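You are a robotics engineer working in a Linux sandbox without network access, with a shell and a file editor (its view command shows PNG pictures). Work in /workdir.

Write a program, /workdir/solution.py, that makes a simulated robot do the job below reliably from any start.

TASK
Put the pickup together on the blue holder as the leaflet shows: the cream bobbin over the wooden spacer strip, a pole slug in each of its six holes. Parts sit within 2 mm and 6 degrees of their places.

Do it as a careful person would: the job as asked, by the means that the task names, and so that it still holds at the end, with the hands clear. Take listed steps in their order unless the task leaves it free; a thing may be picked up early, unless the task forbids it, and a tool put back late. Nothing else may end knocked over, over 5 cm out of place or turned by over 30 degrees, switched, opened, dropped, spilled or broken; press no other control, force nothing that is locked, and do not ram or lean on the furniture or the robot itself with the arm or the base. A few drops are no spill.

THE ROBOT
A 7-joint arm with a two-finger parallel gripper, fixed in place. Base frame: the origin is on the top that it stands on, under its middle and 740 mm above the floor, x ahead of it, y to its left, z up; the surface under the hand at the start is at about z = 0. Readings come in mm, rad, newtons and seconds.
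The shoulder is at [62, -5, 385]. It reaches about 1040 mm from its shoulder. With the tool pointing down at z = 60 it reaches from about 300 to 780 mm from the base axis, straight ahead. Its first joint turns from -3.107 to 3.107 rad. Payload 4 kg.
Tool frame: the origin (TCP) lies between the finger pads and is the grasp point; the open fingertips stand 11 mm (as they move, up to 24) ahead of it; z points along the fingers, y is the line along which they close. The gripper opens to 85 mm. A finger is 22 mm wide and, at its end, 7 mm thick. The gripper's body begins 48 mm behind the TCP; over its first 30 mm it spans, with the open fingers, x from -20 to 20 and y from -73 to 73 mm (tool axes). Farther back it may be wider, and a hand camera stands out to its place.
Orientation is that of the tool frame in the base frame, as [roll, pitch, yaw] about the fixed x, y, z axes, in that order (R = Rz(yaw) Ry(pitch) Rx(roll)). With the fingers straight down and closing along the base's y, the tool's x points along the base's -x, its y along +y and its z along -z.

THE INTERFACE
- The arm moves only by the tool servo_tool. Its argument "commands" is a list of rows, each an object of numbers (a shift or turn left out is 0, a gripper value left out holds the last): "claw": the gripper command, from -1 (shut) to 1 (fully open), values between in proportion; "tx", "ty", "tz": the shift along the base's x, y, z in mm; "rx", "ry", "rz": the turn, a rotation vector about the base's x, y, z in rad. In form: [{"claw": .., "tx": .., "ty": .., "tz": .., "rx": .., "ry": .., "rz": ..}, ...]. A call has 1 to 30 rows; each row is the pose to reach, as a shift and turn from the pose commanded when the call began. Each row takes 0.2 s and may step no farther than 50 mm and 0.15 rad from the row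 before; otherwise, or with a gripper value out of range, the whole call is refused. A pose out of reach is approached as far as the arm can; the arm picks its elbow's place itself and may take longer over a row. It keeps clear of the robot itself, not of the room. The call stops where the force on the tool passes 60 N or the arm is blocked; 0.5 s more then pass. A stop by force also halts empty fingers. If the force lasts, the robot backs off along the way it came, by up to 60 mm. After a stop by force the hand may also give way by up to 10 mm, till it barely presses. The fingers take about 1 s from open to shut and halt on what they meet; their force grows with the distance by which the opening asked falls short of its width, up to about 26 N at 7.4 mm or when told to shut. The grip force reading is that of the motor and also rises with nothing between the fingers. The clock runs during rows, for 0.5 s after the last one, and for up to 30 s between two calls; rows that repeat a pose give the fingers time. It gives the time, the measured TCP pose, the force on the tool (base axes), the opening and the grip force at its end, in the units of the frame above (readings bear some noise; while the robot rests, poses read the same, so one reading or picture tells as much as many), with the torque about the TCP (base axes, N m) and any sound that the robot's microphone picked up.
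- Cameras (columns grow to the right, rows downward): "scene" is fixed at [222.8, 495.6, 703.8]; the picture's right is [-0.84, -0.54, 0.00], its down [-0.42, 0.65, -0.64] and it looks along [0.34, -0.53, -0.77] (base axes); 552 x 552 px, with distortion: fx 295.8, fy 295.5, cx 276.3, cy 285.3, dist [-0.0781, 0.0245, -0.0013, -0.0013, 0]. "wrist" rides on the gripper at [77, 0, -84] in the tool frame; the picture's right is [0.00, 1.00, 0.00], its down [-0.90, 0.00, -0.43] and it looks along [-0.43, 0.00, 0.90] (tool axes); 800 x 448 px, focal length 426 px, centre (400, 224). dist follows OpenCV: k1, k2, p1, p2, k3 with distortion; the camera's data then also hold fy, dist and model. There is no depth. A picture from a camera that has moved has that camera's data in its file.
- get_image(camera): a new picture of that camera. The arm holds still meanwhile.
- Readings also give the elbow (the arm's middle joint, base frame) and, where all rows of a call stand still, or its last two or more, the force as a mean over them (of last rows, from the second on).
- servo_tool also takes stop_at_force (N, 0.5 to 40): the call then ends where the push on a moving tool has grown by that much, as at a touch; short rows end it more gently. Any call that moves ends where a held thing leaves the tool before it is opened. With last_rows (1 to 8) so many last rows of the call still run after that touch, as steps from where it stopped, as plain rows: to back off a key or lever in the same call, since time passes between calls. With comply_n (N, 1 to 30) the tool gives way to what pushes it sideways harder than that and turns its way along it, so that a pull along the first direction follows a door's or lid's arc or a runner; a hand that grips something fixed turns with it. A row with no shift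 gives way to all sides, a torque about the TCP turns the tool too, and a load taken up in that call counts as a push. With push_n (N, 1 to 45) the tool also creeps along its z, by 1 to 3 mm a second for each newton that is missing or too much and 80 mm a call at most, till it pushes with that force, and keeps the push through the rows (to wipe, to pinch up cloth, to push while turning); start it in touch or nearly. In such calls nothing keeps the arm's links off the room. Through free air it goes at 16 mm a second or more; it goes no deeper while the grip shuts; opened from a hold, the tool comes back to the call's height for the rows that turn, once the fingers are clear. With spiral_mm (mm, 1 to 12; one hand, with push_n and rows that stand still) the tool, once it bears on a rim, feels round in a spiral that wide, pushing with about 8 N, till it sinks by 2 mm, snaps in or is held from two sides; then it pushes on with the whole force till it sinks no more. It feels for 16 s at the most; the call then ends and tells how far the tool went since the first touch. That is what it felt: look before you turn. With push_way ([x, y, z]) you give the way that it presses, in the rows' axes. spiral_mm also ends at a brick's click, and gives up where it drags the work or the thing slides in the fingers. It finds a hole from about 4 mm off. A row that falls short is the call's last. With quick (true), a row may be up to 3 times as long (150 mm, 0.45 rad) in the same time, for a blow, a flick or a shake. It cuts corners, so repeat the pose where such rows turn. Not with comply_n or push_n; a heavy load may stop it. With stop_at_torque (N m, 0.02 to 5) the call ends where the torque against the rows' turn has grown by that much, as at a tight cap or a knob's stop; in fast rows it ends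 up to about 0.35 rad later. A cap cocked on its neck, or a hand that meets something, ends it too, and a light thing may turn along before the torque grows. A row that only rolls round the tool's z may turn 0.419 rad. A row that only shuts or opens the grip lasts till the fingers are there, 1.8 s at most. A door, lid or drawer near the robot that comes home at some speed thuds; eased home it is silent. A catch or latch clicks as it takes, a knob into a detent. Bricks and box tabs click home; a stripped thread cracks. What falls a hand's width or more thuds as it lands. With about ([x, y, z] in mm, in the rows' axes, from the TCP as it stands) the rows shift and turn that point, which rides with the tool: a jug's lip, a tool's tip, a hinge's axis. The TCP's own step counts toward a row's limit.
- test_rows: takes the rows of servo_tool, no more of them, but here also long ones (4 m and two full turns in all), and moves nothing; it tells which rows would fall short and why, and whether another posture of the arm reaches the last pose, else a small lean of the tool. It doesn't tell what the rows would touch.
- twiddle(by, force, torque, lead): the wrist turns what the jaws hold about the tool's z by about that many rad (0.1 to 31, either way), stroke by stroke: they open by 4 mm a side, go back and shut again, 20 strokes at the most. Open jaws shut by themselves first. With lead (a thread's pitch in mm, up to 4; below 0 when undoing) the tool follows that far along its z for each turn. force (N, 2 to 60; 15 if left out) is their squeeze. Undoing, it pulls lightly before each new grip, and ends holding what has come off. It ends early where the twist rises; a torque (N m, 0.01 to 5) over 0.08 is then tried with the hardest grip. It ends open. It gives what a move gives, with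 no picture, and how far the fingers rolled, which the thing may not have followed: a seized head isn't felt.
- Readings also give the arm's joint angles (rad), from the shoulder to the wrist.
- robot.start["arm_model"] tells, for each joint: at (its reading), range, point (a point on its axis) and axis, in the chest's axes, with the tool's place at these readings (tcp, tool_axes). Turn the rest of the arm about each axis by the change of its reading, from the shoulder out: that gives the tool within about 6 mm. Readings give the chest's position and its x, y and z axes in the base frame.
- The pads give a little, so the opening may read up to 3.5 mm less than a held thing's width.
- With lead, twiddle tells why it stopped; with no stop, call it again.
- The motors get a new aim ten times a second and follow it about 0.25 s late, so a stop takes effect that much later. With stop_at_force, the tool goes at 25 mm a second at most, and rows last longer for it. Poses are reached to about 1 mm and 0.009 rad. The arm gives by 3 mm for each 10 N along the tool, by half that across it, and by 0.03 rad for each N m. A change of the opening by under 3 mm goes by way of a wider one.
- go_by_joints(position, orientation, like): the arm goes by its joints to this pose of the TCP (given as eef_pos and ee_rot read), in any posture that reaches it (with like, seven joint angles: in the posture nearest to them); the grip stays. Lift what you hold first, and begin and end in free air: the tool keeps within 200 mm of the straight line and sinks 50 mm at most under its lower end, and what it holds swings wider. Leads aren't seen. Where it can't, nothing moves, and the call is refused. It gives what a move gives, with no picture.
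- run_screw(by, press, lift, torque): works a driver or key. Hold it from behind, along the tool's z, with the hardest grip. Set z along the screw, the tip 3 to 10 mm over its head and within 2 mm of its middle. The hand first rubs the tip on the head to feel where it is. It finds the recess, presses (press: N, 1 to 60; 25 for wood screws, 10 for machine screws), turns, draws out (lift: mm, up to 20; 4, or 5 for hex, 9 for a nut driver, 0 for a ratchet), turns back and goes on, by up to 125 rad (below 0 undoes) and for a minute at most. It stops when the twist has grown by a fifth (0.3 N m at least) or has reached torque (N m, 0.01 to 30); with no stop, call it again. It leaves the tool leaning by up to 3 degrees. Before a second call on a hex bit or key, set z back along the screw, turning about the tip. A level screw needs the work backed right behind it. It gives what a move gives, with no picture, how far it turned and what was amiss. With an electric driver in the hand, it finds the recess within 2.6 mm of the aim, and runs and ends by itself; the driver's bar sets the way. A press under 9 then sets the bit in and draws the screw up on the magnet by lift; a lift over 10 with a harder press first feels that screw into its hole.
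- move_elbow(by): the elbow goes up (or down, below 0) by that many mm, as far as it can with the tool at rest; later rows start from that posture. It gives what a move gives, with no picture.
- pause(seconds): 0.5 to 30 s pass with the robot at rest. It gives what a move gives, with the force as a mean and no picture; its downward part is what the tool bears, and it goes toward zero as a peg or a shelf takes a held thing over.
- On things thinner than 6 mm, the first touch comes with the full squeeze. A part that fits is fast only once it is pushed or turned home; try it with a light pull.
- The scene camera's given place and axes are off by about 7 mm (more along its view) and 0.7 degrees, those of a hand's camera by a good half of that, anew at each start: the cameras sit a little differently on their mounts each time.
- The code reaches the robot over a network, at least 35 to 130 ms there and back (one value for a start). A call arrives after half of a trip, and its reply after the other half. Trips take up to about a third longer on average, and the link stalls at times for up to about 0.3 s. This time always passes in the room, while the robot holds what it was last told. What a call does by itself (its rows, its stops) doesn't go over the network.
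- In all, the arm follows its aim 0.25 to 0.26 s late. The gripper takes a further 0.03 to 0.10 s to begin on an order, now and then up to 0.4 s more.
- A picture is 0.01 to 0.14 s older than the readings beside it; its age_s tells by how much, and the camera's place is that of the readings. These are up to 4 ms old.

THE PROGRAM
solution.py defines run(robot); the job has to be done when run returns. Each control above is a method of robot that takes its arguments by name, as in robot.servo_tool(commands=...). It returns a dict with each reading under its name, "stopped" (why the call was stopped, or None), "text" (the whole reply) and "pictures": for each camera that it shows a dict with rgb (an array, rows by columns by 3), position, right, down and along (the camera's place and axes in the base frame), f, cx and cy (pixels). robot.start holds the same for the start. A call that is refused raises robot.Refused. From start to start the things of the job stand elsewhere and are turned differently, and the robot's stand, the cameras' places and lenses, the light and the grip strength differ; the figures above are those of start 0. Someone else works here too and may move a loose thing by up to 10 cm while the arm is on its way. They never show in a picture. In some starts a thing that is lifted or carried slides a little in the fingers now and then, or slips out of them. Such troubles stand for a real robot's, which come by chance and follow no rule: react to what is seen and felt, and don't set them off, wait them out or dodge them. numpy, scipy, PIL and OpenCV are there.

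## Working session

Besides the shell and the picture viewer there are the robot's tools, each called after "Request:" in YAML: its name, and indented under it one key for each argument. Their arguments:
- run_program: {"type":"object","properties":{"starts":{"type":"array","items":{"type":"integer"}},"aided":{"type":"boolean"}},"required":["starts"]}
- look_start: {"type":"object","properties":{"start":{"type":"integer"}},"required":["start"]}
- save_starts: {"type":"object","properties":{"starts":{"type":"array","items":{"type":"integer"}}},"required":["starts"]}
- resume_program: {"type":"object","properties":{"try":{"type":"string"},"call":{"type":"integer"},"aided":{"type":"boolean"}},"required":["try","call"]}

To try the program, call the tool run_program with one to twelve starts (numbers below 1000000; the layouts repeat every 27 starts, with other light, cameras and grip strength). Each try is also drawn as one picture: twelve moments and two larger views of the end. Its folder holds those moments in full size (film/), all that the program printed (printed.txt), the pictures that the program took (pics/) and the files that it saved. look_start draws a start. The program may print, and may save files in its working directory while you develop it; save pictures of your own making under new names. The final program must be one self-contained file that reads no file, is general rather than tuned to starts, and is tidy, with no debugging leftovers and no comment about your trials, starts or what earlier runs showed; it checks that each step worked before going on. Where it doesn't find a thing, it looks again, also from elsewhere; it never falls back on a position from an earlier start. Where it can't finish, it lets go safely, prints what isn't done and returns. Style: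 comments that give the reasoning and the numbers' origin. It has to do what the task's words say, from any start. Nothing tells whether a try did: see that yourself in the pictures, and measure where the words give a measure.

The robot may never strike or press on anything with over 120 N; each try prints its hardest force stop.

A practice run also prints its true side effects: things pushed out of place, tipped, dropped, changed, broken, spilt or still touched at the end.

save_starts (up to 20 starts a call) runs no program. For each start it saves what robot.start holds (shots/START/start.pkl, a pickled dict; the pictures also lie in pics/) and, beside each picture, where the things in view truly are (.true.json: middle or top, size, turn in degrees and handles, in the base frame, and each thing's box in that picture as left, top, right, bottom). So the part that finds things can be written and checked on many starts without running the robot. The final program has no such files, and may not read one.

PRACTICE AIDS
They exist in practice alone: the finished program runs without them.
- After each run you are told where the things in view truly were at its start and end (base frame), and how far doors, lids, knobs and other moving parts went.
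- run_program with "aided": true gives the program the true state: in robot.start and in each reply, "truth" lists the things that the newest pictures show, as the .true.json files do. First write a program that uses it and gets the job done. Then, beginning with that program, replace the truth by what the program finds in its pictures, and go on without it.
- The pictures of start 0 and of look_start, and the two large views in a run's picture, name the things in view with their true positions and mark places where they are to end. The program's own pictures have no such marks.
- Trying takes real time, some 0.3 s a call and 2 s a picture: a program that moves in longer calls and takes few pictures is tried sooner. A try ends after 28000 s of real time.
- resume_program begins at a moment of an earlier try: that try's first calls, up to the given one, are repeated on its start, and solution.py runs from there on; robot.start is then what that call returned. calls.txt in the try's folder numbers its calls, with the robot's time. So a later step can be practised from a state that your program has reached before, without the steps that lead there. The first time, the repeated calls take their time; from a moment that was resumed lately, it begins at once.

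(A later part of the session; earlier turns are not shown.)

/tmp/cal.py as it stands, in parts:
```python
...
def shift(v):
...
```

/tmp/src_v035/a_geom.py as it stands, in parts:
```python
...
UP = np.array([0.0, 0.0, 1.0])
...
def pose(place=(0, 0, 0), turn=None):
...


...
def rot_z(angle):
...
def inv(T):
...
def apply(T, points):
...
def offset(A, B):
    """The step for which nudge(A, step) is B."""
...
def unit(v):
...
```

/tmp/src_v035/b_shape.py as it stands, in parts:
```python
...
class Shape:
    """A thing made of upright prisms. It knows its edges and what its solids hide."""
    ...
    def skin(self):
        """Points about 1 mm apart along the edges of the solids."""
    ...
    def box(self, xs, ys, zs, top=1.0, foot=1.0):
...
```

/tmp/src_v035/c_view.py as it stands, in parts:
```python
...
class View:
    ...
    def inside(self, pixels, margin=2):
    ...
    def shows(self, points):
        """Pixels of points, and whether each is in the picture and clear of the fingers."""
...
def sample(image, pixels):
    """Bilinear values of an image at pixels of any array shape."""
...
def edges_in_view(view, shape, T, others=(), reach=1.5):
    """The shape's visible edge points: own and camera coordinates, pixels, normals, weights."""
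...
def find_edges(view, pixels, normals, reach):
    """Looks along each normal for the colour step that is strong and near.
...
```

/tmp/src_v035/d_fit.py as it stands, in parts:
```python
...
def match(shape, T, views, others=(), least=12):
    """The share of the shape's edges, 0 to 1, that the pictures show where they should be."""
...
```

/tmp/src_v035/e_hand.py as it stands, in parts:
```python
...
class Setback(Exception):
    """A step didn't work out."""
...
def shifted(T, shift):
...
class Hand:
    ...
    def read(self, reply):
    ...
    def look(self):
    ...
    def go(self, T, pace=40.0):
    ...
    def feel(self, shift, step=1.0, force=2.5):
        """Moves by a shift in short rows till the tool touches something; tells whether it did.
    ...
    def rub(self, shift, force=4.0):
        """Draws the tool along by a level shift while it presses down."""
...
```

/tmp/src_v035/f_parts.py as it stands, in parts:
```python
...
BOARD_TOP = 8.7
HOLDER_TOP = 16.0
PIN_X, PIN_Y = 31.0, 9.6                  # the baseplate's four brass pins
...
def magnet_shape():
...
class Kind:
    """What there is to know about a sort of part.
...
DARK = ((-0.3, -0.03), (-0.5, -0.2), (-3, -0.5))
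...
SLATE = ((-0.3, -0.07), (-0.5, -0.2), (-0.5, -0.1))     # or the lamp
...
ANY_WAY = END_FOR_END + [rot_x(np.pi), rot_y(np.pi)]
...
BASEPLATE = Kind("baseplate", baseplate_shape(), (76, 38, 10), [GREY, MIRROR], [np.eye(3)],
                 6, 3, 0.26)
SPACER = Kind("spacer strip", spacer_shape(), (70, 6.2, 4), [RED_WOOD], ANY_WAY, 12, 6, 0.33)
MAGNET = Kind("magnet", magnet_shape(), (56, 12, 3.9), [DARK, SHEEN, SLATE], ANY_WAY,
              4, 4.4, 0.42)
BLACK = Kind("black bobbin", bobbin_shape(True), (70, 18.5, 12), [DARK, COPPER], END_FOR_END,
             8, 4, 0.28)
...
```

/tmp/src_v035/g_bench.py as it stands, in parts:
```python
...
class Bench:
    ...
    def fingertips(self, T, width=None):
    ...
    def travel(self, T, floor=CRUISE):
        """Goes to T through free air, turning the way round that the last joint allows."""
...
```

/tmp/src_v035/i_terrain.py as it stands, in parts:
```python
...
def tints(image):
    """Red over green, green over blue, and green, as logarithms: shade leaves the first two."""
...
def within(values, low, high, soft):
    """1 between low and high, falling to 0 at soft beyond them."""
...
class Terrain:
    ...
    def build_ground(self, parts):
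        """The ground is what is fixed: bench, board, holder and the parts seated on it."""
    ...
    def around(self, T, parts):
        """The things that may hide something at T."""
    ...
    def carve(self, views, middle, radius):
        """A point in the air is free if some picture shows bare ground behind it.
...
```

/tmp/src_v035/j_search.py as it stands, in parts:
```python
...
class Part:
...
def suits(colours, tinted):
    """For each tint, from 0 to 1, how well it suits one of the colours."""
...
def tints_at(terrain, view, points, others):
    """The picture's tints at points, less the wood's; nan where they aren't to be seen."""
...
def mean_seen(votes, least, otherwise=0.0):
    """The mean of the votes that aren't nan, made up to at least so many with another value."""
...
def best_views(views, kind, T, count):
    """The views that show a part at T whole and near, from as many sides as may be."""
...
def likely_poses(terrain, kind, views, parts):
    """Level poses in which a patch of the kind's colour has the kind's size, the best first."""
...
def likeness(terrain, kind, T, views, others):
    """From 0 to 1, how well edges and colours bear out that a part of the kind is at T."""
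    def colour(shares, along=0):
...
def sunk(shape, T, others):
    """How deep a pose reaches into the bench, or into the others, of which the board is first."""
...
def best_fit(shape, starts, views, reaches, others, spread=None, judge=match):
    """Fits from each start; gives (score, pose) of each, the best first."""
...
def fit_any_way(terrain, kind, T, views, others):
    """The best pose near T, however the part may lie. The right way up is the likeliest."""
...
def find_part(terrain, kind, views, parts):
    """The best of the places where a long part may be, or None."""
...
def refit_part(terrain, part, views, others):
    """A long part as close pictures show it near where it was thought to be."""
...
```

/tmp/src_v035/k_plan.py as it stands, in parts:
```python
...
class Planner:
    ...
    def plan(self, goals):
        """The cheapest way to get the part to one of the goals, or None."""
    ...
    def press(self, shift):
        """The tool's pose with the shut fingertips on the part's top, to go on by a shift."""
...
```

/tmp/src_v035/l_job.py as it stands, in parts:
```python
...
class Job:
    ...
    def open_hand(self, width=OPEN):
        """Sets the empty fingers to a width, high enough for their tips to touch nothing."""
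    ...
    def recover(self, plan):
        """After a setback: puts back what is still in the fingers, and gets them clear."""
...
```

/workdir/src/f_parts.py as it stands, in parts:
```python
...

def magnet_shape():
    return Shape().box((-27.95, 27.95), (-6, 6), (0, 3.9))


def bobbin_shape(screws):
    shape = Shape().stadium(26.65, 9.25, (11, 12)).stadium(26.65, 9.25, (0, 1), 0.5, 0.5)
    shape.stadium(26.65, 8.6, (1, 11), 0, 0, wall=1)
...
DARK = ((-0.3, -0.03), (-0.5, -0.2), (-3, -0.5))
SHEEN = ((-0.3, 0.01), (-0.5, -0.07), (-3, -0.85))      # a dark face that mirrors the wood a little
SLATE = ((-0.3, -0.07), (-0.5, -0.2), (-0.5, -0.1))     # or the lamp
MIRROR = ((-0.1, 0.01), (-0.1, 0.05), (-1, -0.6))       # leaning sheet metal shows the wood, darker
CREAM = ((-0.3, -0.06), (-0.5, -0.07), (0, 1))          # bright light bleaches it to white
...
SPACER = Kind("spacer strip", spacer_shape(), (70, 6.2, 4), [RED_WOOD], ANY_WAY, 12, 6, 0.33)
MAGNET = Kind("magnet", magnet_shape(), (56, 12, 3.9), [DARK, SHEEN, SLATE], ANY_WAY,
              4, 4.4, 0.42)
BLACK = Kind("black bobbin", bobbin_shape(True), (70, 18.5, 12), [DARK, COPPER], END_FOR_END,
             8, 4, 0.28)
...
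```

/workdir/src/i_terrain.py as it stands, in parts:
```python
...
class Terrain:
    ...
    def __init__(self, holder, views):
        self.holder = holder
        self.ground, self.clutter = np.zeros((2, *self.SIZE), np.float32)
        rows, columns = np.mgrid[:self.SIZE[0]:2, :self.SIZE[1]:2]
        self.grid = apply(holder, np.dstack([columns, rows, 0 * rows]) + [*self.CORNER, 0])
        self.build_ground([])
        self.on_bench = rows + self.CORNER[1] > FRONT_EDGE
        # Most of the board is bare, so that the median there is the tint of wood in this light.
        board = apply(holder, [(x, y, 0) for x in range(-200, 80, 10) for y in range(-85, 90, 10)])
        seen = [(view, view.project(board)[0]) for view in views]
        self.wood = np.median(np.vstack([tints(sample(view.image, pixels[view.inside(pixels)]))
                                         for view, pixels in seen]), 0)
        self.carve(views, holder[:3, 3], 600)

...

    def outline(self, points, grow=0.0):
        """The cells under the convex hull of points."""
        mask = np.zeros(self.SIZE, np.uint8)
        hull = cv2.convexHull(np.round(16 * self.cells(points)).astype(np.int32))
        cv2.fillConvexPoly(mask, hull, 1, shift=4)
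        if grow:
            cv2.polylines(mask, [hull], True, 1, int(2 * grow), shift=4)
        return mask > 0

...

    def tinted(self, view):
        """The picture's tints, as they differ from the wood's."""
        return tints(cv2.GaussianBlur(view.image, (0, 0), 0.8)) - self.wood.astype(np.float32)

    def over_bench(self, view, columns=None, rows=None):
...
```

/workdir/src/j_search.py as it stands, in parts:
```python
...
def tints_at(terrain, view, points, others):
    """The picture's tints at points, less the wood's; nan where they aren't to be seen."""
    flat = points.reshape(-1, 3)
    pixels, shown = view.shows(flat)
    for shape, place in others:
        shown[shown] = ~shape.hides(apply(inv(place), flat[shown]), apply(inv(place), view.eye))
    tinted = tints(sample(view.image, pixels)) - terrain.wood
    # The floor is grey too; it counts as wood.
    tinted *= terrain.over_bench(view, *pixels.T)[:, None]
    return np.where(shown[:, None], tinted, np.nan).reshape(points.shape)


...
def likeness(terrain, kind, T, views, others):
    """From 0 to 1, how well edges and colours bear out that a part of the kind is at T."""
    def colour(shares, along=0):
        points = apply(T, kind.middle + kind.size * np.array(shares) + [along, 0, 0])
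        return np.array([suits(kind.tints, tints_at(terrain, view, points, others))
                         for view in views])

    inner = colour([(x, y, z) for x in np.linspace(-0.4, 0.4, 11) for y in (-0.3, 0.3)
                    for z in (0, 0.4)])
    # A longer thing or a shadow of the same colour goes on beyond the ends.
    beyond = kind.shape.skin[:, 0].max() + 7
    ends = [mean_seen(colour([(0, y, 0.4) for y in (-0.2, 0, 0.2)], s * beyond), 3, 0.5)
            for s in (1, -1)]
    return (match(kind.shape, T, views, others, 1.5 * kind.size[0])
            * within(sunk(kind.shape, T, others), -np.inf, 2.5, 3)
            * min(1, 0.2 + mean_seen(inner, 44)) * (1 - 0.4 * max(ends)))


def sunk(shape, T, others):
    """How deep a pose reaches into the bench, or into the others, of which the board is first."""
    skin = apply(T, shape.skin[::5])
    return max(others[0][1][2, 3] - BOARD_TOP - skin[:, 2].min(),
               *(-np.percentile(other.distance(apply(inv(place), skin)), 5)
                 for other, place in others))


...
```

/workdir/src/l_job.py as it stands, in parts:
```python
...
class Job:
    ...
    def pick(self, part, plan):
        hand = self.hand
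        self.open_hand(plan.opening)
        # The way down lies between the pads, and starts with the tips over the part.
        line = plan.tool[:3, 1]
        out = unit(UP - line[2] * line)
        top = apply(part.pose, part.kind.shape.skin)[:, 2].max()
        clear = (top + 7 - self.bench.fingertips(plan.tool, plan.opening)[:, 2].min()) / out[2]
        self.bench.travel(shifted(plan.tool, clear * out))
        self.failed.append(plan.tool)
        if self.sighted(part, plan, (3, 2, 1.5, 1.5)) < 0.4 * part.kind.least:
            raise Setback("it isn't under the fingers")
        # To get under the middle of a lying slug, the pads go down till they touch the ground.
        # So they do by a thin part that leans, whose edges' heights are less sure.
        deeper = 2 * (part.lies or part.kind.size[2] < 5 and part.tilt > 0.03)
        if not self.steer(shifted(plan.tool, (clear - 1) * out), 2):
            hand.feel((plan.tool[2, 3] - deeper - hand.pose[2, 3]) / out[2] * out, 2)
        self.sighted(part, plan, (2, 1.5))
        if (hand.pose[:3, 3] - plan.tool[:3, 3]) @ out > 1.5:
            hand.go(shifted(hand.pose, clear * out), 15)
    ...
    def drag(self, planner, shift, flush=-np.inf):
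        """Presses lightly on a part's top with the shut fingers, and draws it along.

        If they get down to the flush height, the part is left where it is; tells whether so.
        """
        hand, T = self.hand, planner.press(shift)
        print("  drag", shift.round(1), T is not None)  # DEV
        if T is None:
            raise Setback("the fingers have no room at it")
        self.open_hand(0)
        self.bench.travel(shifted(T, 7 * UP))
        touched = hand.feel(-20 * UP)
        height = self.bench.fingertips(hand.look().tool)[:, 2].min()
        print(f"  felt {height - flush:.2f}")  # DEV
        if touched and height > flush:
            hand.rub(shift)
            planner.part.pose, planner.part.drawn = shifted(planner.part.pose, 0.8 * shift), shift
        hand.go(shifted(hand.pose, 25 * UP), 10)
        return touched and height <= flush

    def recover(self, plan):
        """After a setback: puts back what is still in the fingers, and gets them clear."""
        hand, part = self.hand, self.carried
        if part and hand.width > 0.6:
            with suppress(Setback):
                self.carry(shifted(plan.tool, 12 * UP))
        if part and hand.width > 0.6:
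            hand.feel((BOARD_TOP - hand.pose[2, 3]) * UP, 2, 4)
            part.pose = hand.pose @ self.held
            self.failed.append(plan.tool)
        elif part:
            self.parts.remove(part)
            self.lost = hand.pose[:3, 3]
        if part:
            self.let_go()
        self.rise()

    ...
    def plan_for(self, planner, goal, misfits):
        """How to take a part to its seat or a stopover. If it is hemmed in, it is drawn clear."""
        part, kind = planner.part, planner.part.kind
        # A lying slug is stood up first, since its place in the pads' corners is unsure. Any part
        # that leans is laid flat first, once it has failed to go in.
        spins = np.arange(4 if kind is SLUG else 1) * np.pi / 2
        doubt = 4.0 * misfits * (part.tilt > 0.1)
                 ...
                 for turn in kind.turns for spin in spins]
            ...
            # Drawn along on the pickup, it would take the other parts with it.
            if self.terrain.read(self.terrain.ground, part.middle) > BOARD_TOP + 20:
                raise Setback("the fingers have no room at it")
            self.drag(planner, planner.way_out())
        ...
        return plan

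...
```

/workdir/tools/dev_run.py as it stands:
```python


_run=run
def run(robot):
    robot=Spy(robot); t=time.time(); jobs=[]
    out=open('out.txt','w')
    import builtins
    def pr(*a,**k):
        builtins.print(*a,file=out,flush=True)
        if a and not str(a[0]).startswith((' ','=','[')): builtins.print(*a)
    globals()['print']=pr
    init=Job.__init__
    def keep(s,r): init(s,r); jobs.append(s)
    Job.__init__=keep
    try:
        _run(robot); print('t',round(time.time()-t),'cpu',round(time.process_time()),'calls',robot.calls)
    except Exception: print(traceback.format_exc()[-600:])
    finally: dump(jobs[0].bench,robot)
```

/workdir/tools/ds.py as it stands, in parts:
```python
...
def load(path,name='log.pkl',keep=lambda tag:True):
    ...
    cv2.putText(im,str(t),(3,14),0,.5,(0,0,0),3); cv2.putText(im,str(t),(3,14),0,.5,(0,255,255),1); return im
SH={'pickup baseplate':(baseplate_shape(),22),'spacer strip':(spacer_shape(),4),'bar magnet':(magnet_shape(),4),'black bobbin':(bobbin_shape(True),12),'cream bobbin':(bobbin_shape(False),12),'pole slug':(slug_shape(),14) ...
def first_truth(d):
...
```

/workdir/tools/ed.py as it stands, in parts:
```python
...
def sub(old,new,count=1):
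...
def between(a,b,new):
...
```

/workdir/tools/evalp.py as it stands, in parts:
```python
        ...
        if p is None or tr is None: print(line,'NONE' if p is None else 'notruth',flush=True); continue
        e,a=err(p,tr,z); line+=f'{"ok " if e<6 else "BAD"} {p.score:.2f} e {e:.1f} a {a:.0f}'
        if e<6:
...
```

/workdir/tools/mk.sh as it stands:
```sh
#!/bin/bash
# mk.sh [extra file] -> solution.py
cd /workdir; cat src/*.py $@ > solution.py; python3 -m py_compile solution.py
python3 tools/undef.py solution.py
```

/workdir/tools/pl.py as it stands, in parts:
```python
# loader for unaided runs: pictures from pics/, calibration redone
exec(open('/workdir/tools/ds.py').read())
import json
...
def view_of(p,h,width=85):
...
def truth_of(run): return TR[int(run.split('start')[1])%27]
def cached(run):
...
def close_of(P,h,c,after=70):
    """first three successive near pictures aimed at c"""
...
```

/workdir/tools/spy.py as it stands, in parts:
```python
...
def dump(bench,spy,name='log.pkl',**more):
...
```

```bash
cd /workdir; cat > /tmp/e2.py <<'EOF'
import sys; sys.path.insert(0,'/workdir/tools')
from ed import *
sub('''        self.wood = np.median(np.vstack([tints(sample(view.image, pixels[view.inside(pixels)]))
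                                         for view, pixels in seen]), 0)
''','''        colours = np.vstack([sample(view.image, pixels[view.inside(pixels)])
                             for view, pixels in seen])
        shaded = colours[:, 0] <= max(0.93, np.percentile(colours[:, 0], 10))
        self.wood, self.shaded_wood = (np.median(tints(c), 0) for c in (colours, colours[shaded]))
        self.shaded_wood[2] = self.wood[2]
''')
sub('''    def tinted(self, view):
        """The picture's tints, as they differ from the wood's."""
        return tints(cv2.GaussianBlur(view.image, (0, 0), 0.8)) - self.wood.astype(np.float32)
''','''    def beside_wood(self, colours):
        """Tints as they differ from the wood's.

        In very bright light the wood's red is cut off at the camera's limit. What is darker than
        that is compared with wood in the shade.
        """
        cut = within(colours[..., :1], 0.95, np.inf, 0.1)
        return tints(colours) - self.shaded_wood - cut * (self.wood - self.shaded_wood)

    def tinted(self, view):
        return self.beside_wood(cv2.GaussianBlur(view.image, (0, 0), 0.8))
''')
sub('''    tinted = tints(sample(view.image, pixels)) - terrain.wood
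''','''    tinted = terrain.beside_wood(sample(view.image, pixels))
''')
sub('''        self.bench.travel(shifted(plan.tool, clear * out))
        self.failed.append(plan.tool)
''','''        self.failed.append(plan.tool)
        self.bench.travel(shifted(plan.tool, clear * out))
''')
EOF
python3 /tmp/e2.py
cat > /tmp/a.py <<'EOF'
exec(open('/workdir/tools/pl.py').read())
cv2.setNumThreads(1)
for run in sys.argv[1:]:
    P,h,t,V=cached(run); H=t.holder
    tr=truth_of(run)['bar magnet']; c=np.array(tr['centre']); a=np.radians(tr['yaw'])
    print(run,t.wood,t.shaded_wood,t.tinted(V[0]).dtype)
    for name,pts in (('mag',c+np.outer(np.linspace(-20,20,9),[np.cos(a),np.sin(a),0])),('rack',apply(H,[(x,-35,4) for x in range(95,190,7)])),('holder',apply(H,[(x,15,16) for x in range(-50,50,10)]))):
        T=np.array([np.nanmedian(tints_at(t,v,pts,[]),0) for v in V if v.shows(pts)[1].all()])
        print('  ',name,str(T[:7]).replace('\n','') if name=='mag' else (np.median(T,0),T.std(0)))
EOF
timeout 300 python3 /tmp/a.py 036_start1014 033_start123 036_start1017 034_start128 034_start134
```

```text
036_start1014 [ 0.15  0.38 -0.27] [ 0.2   0.38 -0.27] float32
   mag [[ 0.02 -0.11 -0.72] [-0.03 -0.17 -0.59] [ 0.03 -0.05 -0.59] [ 0.05  0.   -1.03] [ 0.04  0.01 -1.29] [ 0.07  0.02 -0.97]]
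   rack (array([ 0.08, -0.11, -0.56], dtype=float32), array([0.02, 0.02, 0.06], dtype=float32))
   holder (array([-0.32, -0.46, -0.39], dtype=float32), array([0.04, 0.03, 0.24], dtype=float32))
033_start123 [ 0.2   0.35 -0.5 ] [ 0.2   0.35 -0.5 ] float32
   mag [[-0.04 -0.17 -0.9 ] [-0.08 -0.24 -0.59] [-0.06 -0.23 -1.04] [-0.07 -0.25 -0.97] [ 0.01 -0.08 -1.2 ] [-0.   -0.09 -1.16] [-0.01 -0.1  -0.97]]
   rack (array([ 0.08, -0.17, -0.66], dtype=float32), array([0.01, 0.01, 0.05], dtype=float32))
   holder (array([-0.34, -0.54, -0.46], dtype=float32), array([0.05, 0.03, 0.24], dtype=float32))
036_start1017 [ 0.13  0.26 -0.3 ] [ 0.13  0.26 -0.3 ] float32
   mag [[-0.08 -0.25 -0.92] [-0.07 -0.21 -1.47] [-0.09 -0.26 -0.73] [-0.07 -0.24 -0.91] [-0.06 -0.23 -1.11] [-0.07 -0.22 -1.48] [-0.1  -0.26 -0.92]]
   rack (array([ 0.11, -0.13, -0.75], dtype=float32), array([0.02, 0.02, 0.12], dtype=float32))
   holder (array([-0.36, -0.52, -0.36], dtype=float32), array([0.05, 0.04, 0.16], dtype=float32))
034_start128 [ 0.07  0.26 -0.38] [ 0.07  0.26 -0.38] float32
   mag [[-0.09 -0.26 -0.73] [-0.13 -0.27 -0.87] [-0.14 -0.27 -0.76] [-0.12 -0.26 -1.12] [-0.12 -0.26 -1.03] [-0.13 -0.23 -1.41]]
   rack (array([ 0.09, -0.14, -0.73], dtype=float32), array([0.01, 0.01, 0.07], dtype=float32))
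   holder (array([-0.38, -0.55, -0.47], dtype=float32), array([0.05, 0.03, 0.1 ], dtype=float32))
034_start134 [ 0.23  0.45 -0.58] [ 0.23  0.45 -0.58] float32
   mag [[-0.1  -0.28 -0.82] [-0.08 -0.26 -0.83] [-0.09 -0.28 -0.64] [-0.09 -0.27 -0.9 ] [-0.12 -0.29 -0.82] [-0.15 -0.32 -0.65] [-0.22 -0.37 -0.26]]
   rack (array([ 0.07, -0.19, -0.63], dtype=float32), array([0.02, 0.02, 0.11], dtype=float32))
   holder (array([-0.35, -0.57, -0.48], dtype=float32), array([0.04, 0.03, 0.19], dtype=float32))
```

```bash
cd /workdir; cat > /tmp/e2.py <<'EOF'
import sys; sys.path.insert(0,'/workdir/tools')
from ed import *
between('''        colours = np.vstack([sample(view.image, pixels[view.inside(pixels)])
''','''        self.carve(views, holder[:3, 3], 600)''','''        colours = np.vstack([sample(view.image, pixels[view.inside(pixels)])
                             for view, pixels in seen])
        self.wood = np.median(tints(colours), 0)
        # In very bright light the wood's red is cut off at the camera's limit, but not in shade.
        warm = colours[(colours[:, 2] < 0.9 * colours[:, 1]) & (colours[:, 0] > 0.3)]
        shaded = warm[warm[:, 0] <= max(0.93, np.percentile(warm[:, 0], 10))]
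        self.cut_off = np.median(tints(shaded), 0) - np.median(tints(warm), 0)
        self.cut_off[2] = 0
''')
between('''    def beside_wood(self, colours):''','''    def tinted(self, view):''','''    def beside_wood(self, colours):
        """Tints as they differ from the wood's; darker colours are compared with shaded wood."""
        return tints(colours) - self.wood - within(colours[..., :1], 0, 0.85, 0.1) * self.cut_off

''')
sub('''SHEEN = ((-0.3, 0.01), (-0.5, -0.07), (-3, -0.85))      # a dark face that mirrors the wood a little
''','''SHEEN = ((-0.3, 0.04), (-0.5, -0.01), (-3, -0.65))      # a dark face that mirrors the wood
''')
EOF
python3 /tmp/e2.py
timeout 300 python3 /tmp/a.py 036_start1014 2>&1 | head -3; sed -i 's/t.shaded_wood/t.cut_off/' /tmp/a.py; timeout 300 python3 /tmp/a.py 036_start1014 036_start1017 035_start1003
cat > tools/evm.py <<'EOF'
# magnet candidates with per-side matches
exec(open('/workdir/tools/pl.py').read())
cv2.setNumThreads(1)
def sides(shape,T,views,others):
    F=np.zeros(4); N=np.zeros(4)
    for view in views:
        pts,_,px,nm,w=edges_in_view(view,shape,T,others); miss,clear=find_edges(view,px,nm,1.5); f=w*clear*np.exp(-miss**2)
        eye=apply(inv(T),view.eye)-MAGNET.middle; across=unit(np.cross([1,0,0],eye)); s=(pts-MAGNET.middle)@across
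        up=np.cross(T[:3,0],UP)@(T[:3,:3]@across); s*=np.sign(up)
        end=abs(pts[:,0])>27.9
        for k,m in enumerate((~end&(s>0.7*s.max(initial=0)),~end&(s<0.7*s.min(initial=0)),end&(pts[:,0]>0),end&(pts[:,0]<0))): F[k]+=f[m].sum(); N[k]+=w[m].sum()
    return F/np.maximum(N,5)
for run in sys.argv[1:]:
    P,h,t,V=cached(run); tr=truth_of(run); c=np.array(tr['bar magnet']['centre']); t0=time.time()
    parts=[]
    for kind in (BASEPLATE,BLACK):
        p=find_part(t,kind,V,parts)
        if p: parts.append(p)
    for n,T in enumerate(likely_poses(t,MAGNET,V,parts)):
        near=best_views(V,MAGNET,T,5); o=t.around(T,parts); F=fit_any_way(t,MAGNET,T,near,o); p=Part(MAGNET,F,likeness(t,MAGNET,F,near,o))
        true=np.linalg.norm(p.middle-c)<6
        if true or p.score>0.2: print(run[-8:],n,'TRUE ' if true else 'false',f'{p.score:.2f}',apply(inv(t.holder),p.middle).round().astype(int).tolist(),round(np.degrees(p.tilt)),f'sunk {sunk(MAGNET.shape,F,o):.1f}',sides(MAGNET.shape,F,near,o),flush=True)
EOF
(timeout 3000 xargs -a /tmp/runs.txt -n 1 -P 2 python3 tools/evm.py > /tmp/evm1.txt 2>&1 &) ; sleep 240; wc -l /tmp/evm1.txt
```

```text
Traceback (most recent call last):
  File "/tmp/a.py", line 6, in <module>
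    print(run,t.wood,t.shaded_wood,t.tinted(V[0]).dtype)
036_start1014 [ 0.15  0.38 -0.27] [0.05 0.04 0.  ] float32
   mag [[ 0.03 -0.15 -0.72] [-0.01 -0.21 -0.59] [ 0.04 -0.09 -0.59] [ 0.07 -0.04 -1.03] [ 0.05 -0.03 -1.29] [ 0.08 -0.03 -0.97]]
   rack (array([ 0.1 , -0.15, -0.56], dtype=float32), array([0.02, 0.02, 0.06], dtype=float32))
   holder (array([-0.3 , -0.5 , -0.39], dtype=float32), array([0.04, 0.03, 0.24], dtype=float32))
036_start1017 [ 0.13  0.26 -0.3 ] [0.01 0.01 0.  ] float32
   mag [[-0.08 -0.25 -0.92] [-0.06 -0.22 -1.47] [-0.09 -0.26 -0.73] [-0.07 -0.25 -0.91] [-0.06 -0.24 -1.11] [-0.07 -0.23 -1.48] [-0.1  -0.27 -0.92]]
   rack (array([ 0.11, -0.13, -0.75], dtype=float32), array([0.02, 0.02, 0.12], dtype=float32))
   holder (array([-0.36, -0.52, -0.36], dtype=float32), array([0.05, 0.04, 0.16], dtype=float32))
035_start1003 [ 0.18  0.29 -0.33] [0.01 0.01 0.  ] float32
   mag [[-0.12 -0.26 -1.21] [-0.1  -0.27 -0.88] [-0.11 -0.27 -1.04] [-0.1  -0.24 -1.06] [-0.11 -0.25 -1.35] [-0.11 -0.26 -1.26]]
   rack (array([ 0.09, -0.15, -0.62], dtype=float32), array([0.02, 0.03, 0.05], dtype=float32))
   holder (array([-0.41, -0.57, -0.37], dtype=float32), array([0.04, 0.03, 0.09], dtype=float32))
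70 /tmp/evm1.txt
```

```bash
sleep 420; pgrep -f evm.py | wc -l; cd /workdir; grep -c TRUE /tmp/evm1.txt; cut -c1-8 /tmp/evm1.txt | sort -u | wc -l; grep TRUE /tmp/evm1.txt | sort -k4,4n | head -8; grep TRUE /tmp/evm1.txt | awk '$2>0'; echo; grep false /tmp/evm1.txt | sort -k4,4nr | head -30
```

```text
0
66
58
tart1000 0 TRUE  0.40 [-15, -85, 0] 15 sunk 3.3 [0.65 0.8  0.51 0.41]
start126 0 TRUE  0.43 [64, -87, 1] 4 sunk 1.4 [0.55 0.48 0.81 0.53]
start117 3 TRUE  0.46 [-194, 36, 7] 31 sunk -1.8 [0.61 0.63 0.08 0.37]
start128 0 TRUE  0.49 [-177, 110, -3] 10 sunk -2.4 [0.56 0.52 0.39 0.22]
tart1002 0 TRUE  0.58 [-98, 155, -5] 8 sunk -0.6 [0.74 0.65 0.6  0.79]
tart1004 7 TRUE  0.58 [-194, 10, 3] 9 sunk -0.4 [0.76 0.53 0.3  0.22]
tart1014 3 TRUE  0.58 [-50, -94, -2] 60 sunk 0.6 [0.84 0.64 0.71 0.79]
start109 0 TRUE  0.60 [-14, -85, 3] 11 sunk -0.3 [0.54 0.77 0.75 0.51]
_start26 6 TRUE  0.67 [124, -89, 3] 8 sunk 0.1 [0.74 0.86 0.31 0.02]
start117 3 TRUE  0.46 [-194, 36, 7] 31 sunk -1.8 [0.61 0.63 0.08 0.37]
start123 2 TRUE  0.70 [-50, -95, -2] 58 sunk -0.0 [0.56 0.78 0.73 0.71]
tart1004 7 TRUE  0.58 [-194, 10, 3] 9 sunk -0.4 [0.76 0.53 0.3  0.22]
tart1008 3 TRUE  0.61 [-194, 36, 5] 10 sunk -0.8 [0.74 0.7  0.09 0.35]
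tart1014 3 TRUE  0.58 [-50, -94, -2] 60 sunk 0.6 [0.84 0.64 0.71 0.79]

_start26 7 false 0.53 [112, -85, 9] 48 sunk -1.8 [0.73 0.67 0.13 0.08]
0_start4 6 false 0.41 [-333, -90, 2] 53 sunk -0.6 [0.75 0.66 0.47 0.1 ]
start114 4 false 0.41 [-191, 46, 3] 7 sunk -0.3 [0.7  0.7  0.13 0.02]
tart1007 1 false 0.40 [-169, -120, -2] 55 sunk -0.2 [0.52 0.75 0.55 0.3 ]
start109 4 false 0.39 [55, 203, -1] 72 sunk -1.2 [0.84 0.86 0.07 0.43]
start134 6 false 0.38 [128, -91, 3] 15 sunk -0.4 [0.76 0.71 0.15 0.05]
0_start4 7 false 0.36 [-112, 189, 2] 9 sunk -8.1 [0.42 0.62 0.31 0.48]
tart1005 4 false 0.36 [-189, 62, 2] 9 sunk 0.7 [0.72 0.73 0.22 0.09]
tart1011 3 false 0.36 [166, 143, -7] 12 sunk 1.3 [0.74 0.75 0.04 0.14]
start119 4 false 0.35 [163, 142, -6] 8 sunk 0.4 [0.66 0.72 0.24 0.17]
tart1006 7 false 0.35 [-25, -100, 0] 21 sunk 0.1 [0.58 0.63 0.01 0.1 ]
_start23 3 false 0.34 [-106, 124, -6] 6 sunk 0.3 [0.74 0.69 0.13 0.  ]
start126 4 false 0.34 [-328, 51, 7] 25 sunk -1.9 [0.65 0.05 0.48 0.  ]
_start23 4 false 0.33 [-106, 124, -6] 5 sunk 0.2 [0.72 0.73 0.14 0.  ]
_start23 6 false 0.33 [-83, 129, -7] 6 sunk 0.6 [0.73 0.7  0.   0.13]
start114 6 false 0.33 [-189, 62, 3] 9 sunk 0.1 [0.66 0.67 0.23 0.1 ]
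start131 3 false 0.33 [-105, 124, -6] 9 sunk 0.5 [0.72 0.66 0.1  0.  ]
tart1001 5 false 0.33 [-32, -77, 3] 5 sunk -0.1 [0.66 0.69 0.01 0.14]
tart1005 5 false 0.33 [-191, 43, 3] 8 sunk 0.1 [0.7  0.73 0.13 0.01]
_start16 5 false 0.32 [4, 161, -6] 3 sunk -0.1 [0.61 0.71 0.01 0.18]
_start18 7 false 0.32 [65, -98, 3] 5 sunk -0.3 [0.69 0.63 0.14 0.02]
start126 7 false 0.32 [55, 202, -2] 81 sunk -0.9 [0.83 0.73 0.57 0.08]
start134 5 false 0.32 [105, -84, 3] 6 sunk 0.3 [0.72 0.69 0.01 0.25]
tart1001 7 false 0.32 [-10, -93, 2] 7 sunk 0.1 [0.63 0.68 0.18 0.01]
tart1009 4 false 0.32 [136, 33, 2] 7 sunk 0.3 [0.71 0.66 0.   0.19]
_start26 7 false 0.31 [110, -85, 5] 34 sunk 0.3 [0.55 0.73 0.09 0.1 ]
tart1009 3 false 0.31 [114, 31, 3] 8 sunk 0.0 [0.6  0.71 0.14 0.  ]
_start11 7 false 0.30 [32, 226, -4] 13 sunk -1.1 [0.29 0.7  0.14 0.47]
start120 5 false 0.30 [167, 145, -6] 14 sunk 0.9 [0.62 0.61 0.11 0.11]
start121 4 false 0.30 [-82, 150, -6] 11 sunk 0.8 [0.61 0.63 0.09 0.  ]
```

```bash
cd /workdir; grep 1014 /tmp/evm1.txt; for r in $(cat /tmp/runs.txt); do grep -q -- "${r: -8} . TRUE" /tmp/evm1.txt || echo "no true: $r"; done
cat > /tmp/a.py <<'EOF'
exec(open('/workdir/tools/pl.py').read())
cv2.setNumThreads(1)
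def seat_views(P,h,H):
    tip=np.array([apply(p[3],[0,0,24.2]) for p in P])
    c=[i for i in range(25,len(P)-1) if abs(tip[i,2]-38.8)<2.5 and np.linalg.norm(tip[i,:2]-H[:2,3])<14 and tip[i-1,2]>60 and tip[i+1,2]>45 and np.linalg.norm(tip[i-1]-tip[i])>35]
    return [view_of(p,h) for p in P[c[-1]-3:c[-1]]] if c else None
out=[]
for run in sys.argv[1:]:
    P,h,t,V=cached(run); H=t.holder
    tr=truth_of(run)['bar magnet']; c=np.array(tr['centre']); a=np.radians(tr['yaw'])
    loose=c+np.outer(np.linspace(-20,20,9),[np.cos(a),np.sin(a),0])
    S=seat_views(P,h,H) or []; C=close_of(P,h,c) or []
    for name,W,pts in (('loose',V+C,loose),('seat',S,apply(H,[(x,0,30) for x in range(-20,21,5)])),('holder',V,apply(H,[(50,y,16) for y in range(-24,25,6)])),('holder',V,apply(H,[(-50,y,16) for y in range(-24,25,6)]))):
        for v in W:
            if v.shows(pts)[1].all(): print(name,run,*np.nanmedian(tints_at(t,v,pts,[]),0).round(3))
EOF
timeout 500 xargs -a /tmp/runs.txt -n 4 -P 2 python3 /tmp/a.py > /tmp/tints.txt 2>&1; python3 - <<'EOF'
import numpy as np,collections
D=collections.defaultdict(list)
for l in open('/tmp/tints.txt'):
    w=l.split()
    if len(w)==5: D[w[0]].append([float(x) for x in w[2:]])
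np.set_printoptions(precision=2,suppress=True)
for k,v in D.items():
    v=np.array(v); v=v[np.isfinite(v).all(1)]; print(k,len(v))
    for j in range(3): print('   ',np.percentile(v[:,j],[0,1,5,20,50,80,95,99,100]))
EOF
```

```text
tart1014 3 TRUE  0.58 [-50, -94, -2] 60 sunk 0.6 [0.84 0.64 0.71 0.79]
tart1014 4 false 0.25 [32, 226, -5] 5 sunk -1.1 [0.29 0.71 0.17 0.62]
loose 659
    [-0.23 -0.18 -0.15 -0.13 -0.11 -0.09 -0.07  0.02  0.08]
    [-0.4  -0.35 -0.31 -0.29 -0.27 -0.25 -0.22 -0.09  0.09]
    [-1.8  -1.56 -1.37 -1.12 -0.89 -0.66 -0.5  -0.3  -0.02]
seat 183
    [-0.13 -0.13 -0.13 -0.12 -0.11 -0.1  -0.08 -0.07 -0.06]
    [-0.31 -0.31 -0.3  -0.29 -0.27 -0.25 -0.23 -0.22 -0.21]
    [-1.55 -1.24 -1.11 -0.93 -0.82 -0.7  -0.57 -0.38 -0.31]
holder 1672
    [-0.5  -0.46 -0.44 -0.41 -0.38 -0.32 -0.29 -0.25 -0.23]
    [-0.64 -0.63 -0.61 -0.59 -0.56 -0.52 -0.48 -0.47 -0.42]
    [-1.42 -0.99 -0.75 -0.55 -0.4  -0.25 -0.14 -0.07  0.23]
```

```bash
cd /workdir; cat > /tmp/e2.py <<'EOF'
import sys; sys.path.insert(0,'/workdir/tools')
from ed import *
between('''SHEEN = (''','''MIRROR = (''','''SLATE = ((-0.21, -0.06), (-0.38, -0.2), (-3, -0.1))     # even in glare, the holder is bluer
SHEEN = ((-0.21, 0.05), (-0.38, -0.01), (-3, -0.62))    # a dark face that mirrors the wood
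''')
sub('''MAGNET = Kind("magnet", magnet_shape(), (56, 12, 3.9), [DARK, SHEEN, SLATE], ANY_WAY,
              4, 4.4, 0.42)
''','''MAGNET = Kind("magnet", magnet_shape(), (56, 12, 3.9), [SLATE, SHEEN], ANY_WAY, 4, 4.4, 0.42)
''')
sub('''def magnet_shape():
    return Shape().box((-27.95, 27.95), (-6, 6), (0, 3.9))
''','''def magnet_shape():
    """Its ends count threefold: a strip of shadow has the same long edges, but no such ends."""
    shape = Shape().box((-27.95, 27.95), (-6, 6), (0, 3.9))
    shape.edges[np.abs(shape.edges[:, 0]) > 27.9, 12] = 3
    return shape
''')
EOF
python3 /tmp/e2.py
cat >> tools/pl.py <<'EOF'
def seat_views(P,h,H):
    tip=np.array([apply(p[3],[0,0,24.2]) for p in P])
    c=[i for i in range(25,len(P)-1) if abs(tip[i,2]-38.8)<2.5 and np.linalg.norm(tip[i,:2]-H[:2,3])<14 and tip[i-1,2]>60 and tip[i+1,2]>45 and np.linalg.norm(tip[i-1]-tip[i])>35]
    return [view_of(p,h) for p in P[c[-1]-3:c[-1]]] if c else None
EOF
cat > tools/evm.py <<'EOF'
# magnet candidates, close refits loose and seated
exec(open('/workdir/tools/pl.py').read())
cv2.setNumThreads(1)
for run in sys.argv[1:]:
    P,h,t,V=cached(run); tr=truth_of(run); c=np.array(tr['bar magnet']['centre']); H=t.holder
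    f=f'/workdir/runs/{run}/two.pkl'
    if not os.path.exists(f):
        parts=[]
        for kind in (BASEPLATE,BLACK): parts+=filter(None,[find_part(t,kind,V,parts)])
        pickle.dump([(p.kind is BLACK,p.pose) for p in parts],open(f,'wb'))
    parts=[Part(BLACK if k else BASEPLATE,T,1) for k,T in pickle.load(open(f,'rb'))]; best=None
    for n,T in enumerate(likely_poses(t,MAGNET,V,parts)):
        near=best_views(V,MAGNET,T,5); o=t.around(T,parts); F=fit_any_way(t,MAGNET,T,near,o); p=Part(MAGNET,F,likeness(t,MAGNET,F,near,o))
        e=np.linalg.norm(p.middle-c)
        if e<6 and (best is None or p.score>best.score): best=p; bn=n
        if e>=12 and p.score>0.2: print(run[-8:],n,'false',f'{p.score:.2f}',apply(inv(H),p.middle).round().astype(int).tolist(),round(np.degrees(p.tilt)),flush=True)
    if best is None: print(run[-8:],0,'TRUE 0'); continue
    print(run[-8:],bn,'TRUE',f'{best.score:.2f} e {np.linalg.norm(best.middle-c):.1f}',round(np.degrees(best.tilt)),tr['bar magnet']['tilt'])
    C=close_of(P,h,c)
    if C:
        q=refit_part(t,best,C,t.around(best.pose,parts[1:])); print(run[-8:],0,'CLOSE',f'{q.score:.2f} e {np.linalg.norm(q.middle-c):.1f}',round(np.degrees(q.tilt)),tr['bar magnet']['tilt'])
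    S=seat_views(P,h,H)
    if S and run!='036_start1014':
        B=H@pose([0,0,16]); m=Part(MAGNET,B@pose([0,0,10]),1); B=best_fit(BASEPLATE.shape,[B],S,(6,4,3,2,1.5,1.5),[m.solid],[0.7,0.7,0.02,2e-4,2e-4,0.01])[0][1]
        st=[Part(BASEPLATE,B,1),Part(SPACER,B@pose([0,PIN_Y,10]),1)]
        for p in st: p.seated=True
        t.build_ground(st); m.pose=B@pose([0,0,10]); q=refit_part(t,m,S,t.around(m.pose,st)); o=offset(m.pose,q.pose)
        print(run[-8:],0,'SEAT',f'{q.score:.2f} e {np.hypot(*o[:2]):.1f}',o[:3].round(1),np.degrees(o[3:]).round(1),flush=True)
EOF
cat > tools/evm.sh <<'EOF'
f=$1; for k in TRUE CLOSE SEAT; do echo "$k n=$(grep -c $k $f) median $(grep $k $f | awk '{print $4}' | sort -n | awk '{a[NR]=$1}END{print a[int(NR/2)]}')"; grep $k $f | sort -k4,4n | head -4; echo ' worst e'; grep $k $f | sort -k6,6nr | head -3; done; grep false $f | sort -k4,4nr | head -8; grep -v -E 'TRUE|CLOSE|SEAT|false' $f | head
EOF
timeout 575 xargs -a /tmp/runs.txt -n 1 -P 2 python3 tools/evm.py > /tmp/evm2.txt 2>&1; bash tools/evm.sh /tmp/evm2.txt
```

```text
TRUE n=59 median 0.74
start126 0 TRUE 0.44 e 1.9 3 0
start128 0 TRUE 0.49 e 1.8 2 0
start122 0 TRUE 0.59 e 1.4 7 0
tart1002 0 TRUE 0.59 e 1.4 7 0
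 worst e
start126 0 TRUE 0.44 e 1.9 3 0
start128 0 TRUE 0.49 e 1.8 2 0
tart1000 0 TRUE 0.61 e 1.5 3 0
CLOSE n=55 median 0.72
_start38 0 CLOSE 0.00 e 6.5 0 0
start113 0 CLOSE 0.54 e 1.6 24 0
_start20 0 CLOSE 0.58 e 1.5 0 0
start122 0 CLOSE 0.58 e 1.3 4 0
 worst e
_start38 0 CLOSE 0.00 e 6.5 0 0
start113 0 CLOSE 0.54 e 1.6 24 0
_start20 0 CLOSE 0.58 e 1.5 0 0
SEAT n=58 median 0.54
start113 0 SEAT 0.41 e 1.8 [-0.6  1.7  0.7] [ 4.2 -4.6  2.5]
start133 0 SEAT 0.45 e 1.0 [-1.   0.3  1.6] [-0.   0.  -0.3]
_start20 0 SEAT 0.46 e 0.2 [-0.1  0.2  1.2] [-0.  0.  0.]
tart1005 0 SEAT 0.47 e 1.0 [-1.   0.2  2.4] [20.  -0.3 -0. ]
 worst e
start113 0 SEAT 0.41 e 1.8 [-0.6  1.7  0.7] [ 4.2 -4.6  2.5]
0_start4 0 SEAT 0.49 e 1.5 [-1.5  0.2  2. ] [-0.  -0.  -0.5]
_start16 0 SEAT 0.50 e 1.5 [-0.9  1.2  0.2] [ 0.  -0.  -0.2]
tart1005 6 false 0.42 [281, -29, -3] 71
tart1007 1 false 0.40 [-169, -120, -2] 55
_start11 4 false 0.35 [289, -62, 0] 40
start126 3 false 0.35 [-328, 52, 7] 26
0_start4 6 false 0.34 [-112, 189, 2] 9
start125 4 false 0.31 [-338, 59, 0] 56
start128 3 false 0.29 [291, -52, -4] 18
start119 3 false 0.28 [163, 142, -6] 8
```

```bash
cd /workdir; cat > tools/evs.py <<'EOF'
# the magnet's slot, full and empty
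exec(open('/workdir/tools/pl.py').read())
cv2.setNumThreads(1)
for run in sys.argv[1:]:
    P,h,t,V=cached(run); H=t.holder
    E=close_of(P,h,apply(H,[0,9.6,28]),after=112)
    for name,S in (('SEAT',seat_views(P,h,H)),('EMPTY',E)):
        if not S or run=='036_start1014' and name=='SEAT': continue
        B=H@pose([0,0,16]); m=Part(MAGNET,B@pose([0,0,10]),1); B=best_fit(BASEPLATE.shape,[B],S,(6,4,3,2,1.5,1.5),[m.solid],[0.7,0.7,0.02,2e-4,2e-4,0.01])[0][1]
        st=[Part(BASEPLATE,B,1),Part(SPACER,B@pose([0,PIN_Y,10]),1)]
        for p in st: p.seated=True
        t.build_ground(st); m.pose=B@pose([0,0,10]); ot=t.around(m.pose,st); q=refit_part(t,m,S,ot); o=offset(m.pose,q.pose)
        pts=apply(m.pose,[(x,y,3.9) for x in range(-20,21,5) for y in (-2,2)]); T=np.array([tints_at(t,v,pts,[]) for v in S])
        print(run[-8:],S[0].tag,name,f'{q.score:.2f} e {np.hypot(*o[:2]):.1f} m {match(MAGNET.shape,q.pose,S,ot):.2f} col',np.nanmean(suits(MAGNET.tints,T),1),np.nanmedian(T[...,2],1),flush=True)
EOF
timeout 280 xargs -a /tmp/runs.txt -n 2 -P 2 python3 tools/evs.py > /tmp/evs_new.txt 2>&1; SRC=/tmp/src_v035 timeout 280 xargs -a /tmp/runs.txt -n 2 -P 2 python3 tools/evs.py > /tmp/evs_old.txt 2>&1
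for f in /tmp/evs_old.txt /tmp/evs_new.txt; do echo $f $(grep -c SEAT $f) $(grep -c EMPTY $f) median $(grep SEAT $f | awk '{print $4}' | sort -n | awk '{a[NR]=$1}END{print a[int(NR/2)]}'); grep SEAT $f | sort -k4,4n | head -5; grep EMPTY $f | sort -k4,4nr | head -5; done
```

```text
/tmp/evs_old.txt 61 62 median 0.58
start128 198 SEAT 0.45 e 0.9 m 0.67 col [1. 1. 1.] [-1.09 -0.9  -0.84]
tart1011 219 SEAT 0.45 e 0.3 m 0.63 col [1. 1. 1.] [-0.78 -1.09 -1.16]
tart1006 190 SEAT 0.46 e 0.1 m 0.71 col [1. 1. 1.] [-0.94 -0.72 -0.77]
tart1004 207 SEAT 0.47 e 0.4 m 0.44 col [1. 1. 1.] [-0.76 -0.82 -0.77]
_start20 199 SEAT 0.48 e 0.5 m 0.74 col [1. 1. 1.] [-0.74 -0.81 -0.82]
_start25 156 EMPTY 0.34 e 1.2 m 0.76 col [0.54 0.59 0.  ] [-0.39 -0.81 -0.01]
0_start4 154 EMPTY 0.27 e 0.7 m 0.40 col [0.45 0.57 0.  ] [-0.24 -0.67 -0.33]
_start20 404 EMPTY 0.24 e 1.1 m 0.78 col [0.18 0.51 0.  ] [ 0.2  -0.7   0.03]
tart1004 158 EMPTY 0.24 e 3.7 m 0.74 col [0.12 0.4  0.  ] [ 0.06 -0.62  0.13]
_start23 160 EMPTY 0.21 e 0.7 m 0.69 col [0.24 0.43 0.  ] [-0.29 -0.55 -0.02]
/tmp/evs_new.txt 61 62 median 0.54
start113 234 SEAT 0.41 e 1.8 m 0.49 col [1. 1. 1.] [-0.72 -0.88 -0.85]
start133 190 SEAT 0.45 e 1.0 m 0.56 col [1. 1. 1.] [-0.98 -0.8  -0.74]
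_start20 476 SEAT 0.46 e 0.2 m 0.69 col [1. 1. 1.] [-0.89 -0.82 -0.69]
tart1005 189 SEAT 0.47 e 1.0 m 0.63 col [1. 1. 1.] [-0.89 -0.86 -0.88]
tart1011 219 SEAT 0.47 e 0.3 m 0.69 col [1. 1. 1.] [-0.78 -1.09 -1.16]
0_start4 154 EMPTY 0.33 e 0.8 m 0.40 col [0.56 0.64 0.01] [-0.24 -0.67 -0.33]
_start25 156 EMPTY 0.30 e 0.8 m 0.60 col [0.68 0.67 0.  ] [-0.39 -0.81 -0.01]
_start23 160 EMPTY 0.29 e 0.6 m 0.61 col [0.41 0.55 0.  ] [-0.29 -0.55 -0.02]
start108 152 EMPTY 0.27 e 0.9 m 0.67 col [0.21 0.55 0.  ] [-0.22 -0.61  0.05]
_start23 152 EMPTY 0.26 e 0.5 m 0.64 col [0.29 0.52 0.  ] [-0.17 -0.53 -0.  ]
```

```bash
cd /workdir; cat > tools/evc.py <<'EOF'
# close refit of the loose magnet from the true place, with different end weights
exec(open('/workdir/tools/pl.py').read())
cv2.setNumThreads(1)
for run in sys.argv[1:]:
    P,h,t,V=cached(run); tr=truth_of(run)['bar magnet']; c=np.array(tr['centre']); C=close_of(P,h,c)
    if not C: continue
    s=run[-8:]+f' {tr["tilt"]:2d}'
    for w in (1,2,3):
        MAGNET.shape.edges[np.abs(MAGNET.shape.edges[:, 0]) > 27.9, 12] = w
        T=pose(c-MAGNET.middle,rot_z(np.radians(tr['yaw']))); near=best_views(V,MAGNET,T,5); o=t.around(T,[])
        p=Part(MAGNET,fit_any_way(t,MAGNET,T,near,o),1); q=refit_part(t,p,C,o)
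        s+=f' | {q.score:.2f} {np.linalg.norm(q.middle-c):.1f} {np.degrees(q.tilt)-tr["tilt"]:.0f}'
    print(s,flush=True)
EOF
timeout 560 xargs -a /tmp/runs.txt -n 2 -P 2 python3 tools/evc.py > /tmp/evc.txt 2>&1; awk '{if($6^2>6||$10^2>6||$14^2>6||$4<0.58||$12<0.58||$5>1.4||$13>1.4)print}' /tmp/evc.txt; awk '{a+=$5;b+=$9;c+=$13;n++}END{print a/n,b/n,c/n,n}' /tmp/evc.txt; grep EMPTY /tmp/evs_new.txt | sed 's/.*col \[\([^]]*\)\].*/\1/' | awk '{m=$1;if($2<m)m=$2;if($3<m)m=$3;print m}' | sort -nr | head -3;  grep SEAT /tmp/evs_new.txt | sed 's/.*col \[\([^]]*\)\].*/\1/' | awk '{m=$1;if($2<m)m=$2;if($3<m)m=$3;print m}' | sort -n | head -3
```

```text
_start17 17 | 0.75 0.7 4 | 0.74 0.7 4 | 0.74 0.7 4
_start17 17 | 0.75 0.7 4 | 0.75 0.7 4 | 0.75 0.7 4
_start20  0 | 0.63 1.5 0 | 0.58 1.5 0 | 0.58 1.5 0
_start24  0 | 0.73 0.7 6 | 0.72 0.6 4 | 0.70 0.6 3
_start38  0 | 0.00 4.4 0 | 0.00 4.4 0 | 0.00 6.5 0
start109  0 | 0.62 1.0 9 | 0.65 1.0 4 | 0.65 1.0 3
start113  0 | 0.59 1.6 24 | 0.56 1.6 24 | 0.54 1.6 24
start118  0 | 0.84 0.3 3 | 0.83 0.9 0 | 0.83 0.9 0
start122  0 | 0.57 1.3 4 | 0.54 1.3 4 | 0.52 1.3 4
start124  0 | 0.73 0.4 7 | 0.72 0.4 7 | 0.72 0.1 0
start125 17 | 0.80 1.1 4 | 0.82 1.1 4 | 0.82 1.2 1
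start130 180 | 0.76 0.2 -180 | 0.76 0.2 -180 | 0.77 0.2 -180
tart1017  0 | 0.70 0.7 6 | 0.69 0.4 0 | 0.68 0.4 0
0.651724 0.653448 0.686207 58
0.36
0.05
0.04
1.
1.
1.
```

```bash
cd /workdir; cat > /tmp/e2.py <<'EOF'
import sys; sys.path.insert(0,'/workdir/tools')
from ed import *
between('''    # A longer thing or a shadow of the same colour goes on beyond the ends.''','''def sunk(''','''    edges = (match(kind.shape, T, views, others, 1.5 * kind.size[0])
             * within(sunk(kind.shape, T, others), -np.inf, 2.5, 3))
    if kind is MAGNET and abs(T[2, 2]) > 0.9 and terrain.on_pickup(T[:3, 3]):
        # The empty slot has much the same edges, but mirrors the light from one side at least.
        return np.sqrt(edges) * min((mean_seen(votes, 1, 1) for votes in inner), default=0)
    # A longer thing or a shadow of the same colour goes on beyond the ends.
    beyond = kind.shape.skin[:, 0].max() + 7
    ends = [mean_seen(colour([(0, y, 0.4) for y in (-0.2, 0, 0.2)], s * beyond), 3, 0.5)
            for s in (1, -1)]
    return edges * min(1, 0.2 + mean_seen(inner, 44)) * (1 - 0.4 * max(ends))


''')
sub('''    def outline(self, points, grow=0.0):''','''    def on_pickup(self, point):
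        return self.read(self.ground, point) > BOARD_TOP + HOLDER_TOP + 6

    def outline(self, points, grow=0.0):''')
sub('''            if self.terrain.read(self.terrain.ground, part.middle) > BOARD_TOP + 20:
''','''            if self.terrain.on_pickup(part.middle):
''')
between('''        hand, T = self.hand, planner.press(shift)''','''    def recover(''','''        hand, part, T = self.hand, planner.part, planner.press(shift)
        print("  drag", shift.round(1), T is not None)  # DEV
        if T is None:
            raise Setback("the fingers have no room at it")
        self.open_hand(0)
        self.bench.travel(shifted(T, 7 * UP))
        touched = hand.feel(-20 * UP)
        height = self.bench.fingertips(hand.look().tool)[:, 2].min()
        print(f"  felt {height - flush:.2f} over ground {height - self.terrain.read(self.terrain.ground, part.middle):.1f}")  # DEV
        if not touched or height < self.terrain.read(self.terrain.ground, part.middle) + 1:
            self.parts.remove(part)
            self.lost = part.middle
            raise Setback("the fingers feel nothing there")
        if height > flush:
            hand.rub(shift)
            part.pose, part.drawn = shifted(part.pose, 0.8 * shift), shift
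        hand.go(shifted(hand.pose, 25 * UP), 10)
        return height <= flush

''')
EOF
python3 /tmp/e2.py; tools/mk.sh tools/spy.py tools/dev_run.py | grep -v "in top"; grep -h -B3 "felt" runs/03[1-4]*/out.txt | grep -E "felt" | awk '{print $2}' | sort -n | uniq -c | awk '{printf "%s ",$2}'; echo; grep -l "felt inf" runs/0*/out.txt; timeout 400 xargs -a /tmp/runs.txt -n 2 -P 2 python3 tools/evs.py > /tmp/evs_new.txt 2>&1; f=/tmp/evs_new.txt;  grep SEAT $f | sort -k4,4n | head -3; grep EMPTY $f | sort -k4,4nr | head -3
```

```text
-1.79 -1.77 -1.61 -1.58 -1.52 -1.48 -1.47 -1.45 -1.44 -1.42 -1.41 -1.40 -1.39 -1.38 -1.36 -1.34 -1.31 -1.29 -1.26 -1.22 -1.20 -1.19 -1.18 -1.15 -1.14 -1.07 inf 0.17 0.20 2.81 
runs/029_start11/out.txt
runs/029_start12/out.txt
runs/029_start15/out.txt
runs/029_start7/out.txt
runs/030_start20/out.txt
runs/030_start23/out.txt
runs/030_start26/out.txt
runs/030_start4/out.txt
runs/031_start38/out.txt
runs/033_start122/out.txt
runs/034_start126/out.txt
start113 234 SEAT 0.60 e 1.8 m 0.49 col [1. 1. 1.] [-0.72 -0.88 -0.85]
start133 190 SEAT 0.77 e 1.0 m 0.56 col [1. 1. 1.] [-0.98 -0.8  -0.74]
_start20 476 SEAT 0.79 e 0.2 m 0.69 col [1. 1. 1.] [-0.89 -0.82 -0.69]
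0_start4 154 EMPTY 0.38 e 0.8 m 0.40 col [0.56 0.64 0.01] [-0.24 -0.67 -0.33]
start124 136 EMPTY 0.28 e 0.5 m 0.46 col [0.37 0.46 0.36] [-0.43 -0.48 -0.5 ]
tart1002 148 EMPTY 0.21 e 0.9 m 0.58 col [0.47 0.52 0.  ] [-0.52 -0.58 -0.07]
```

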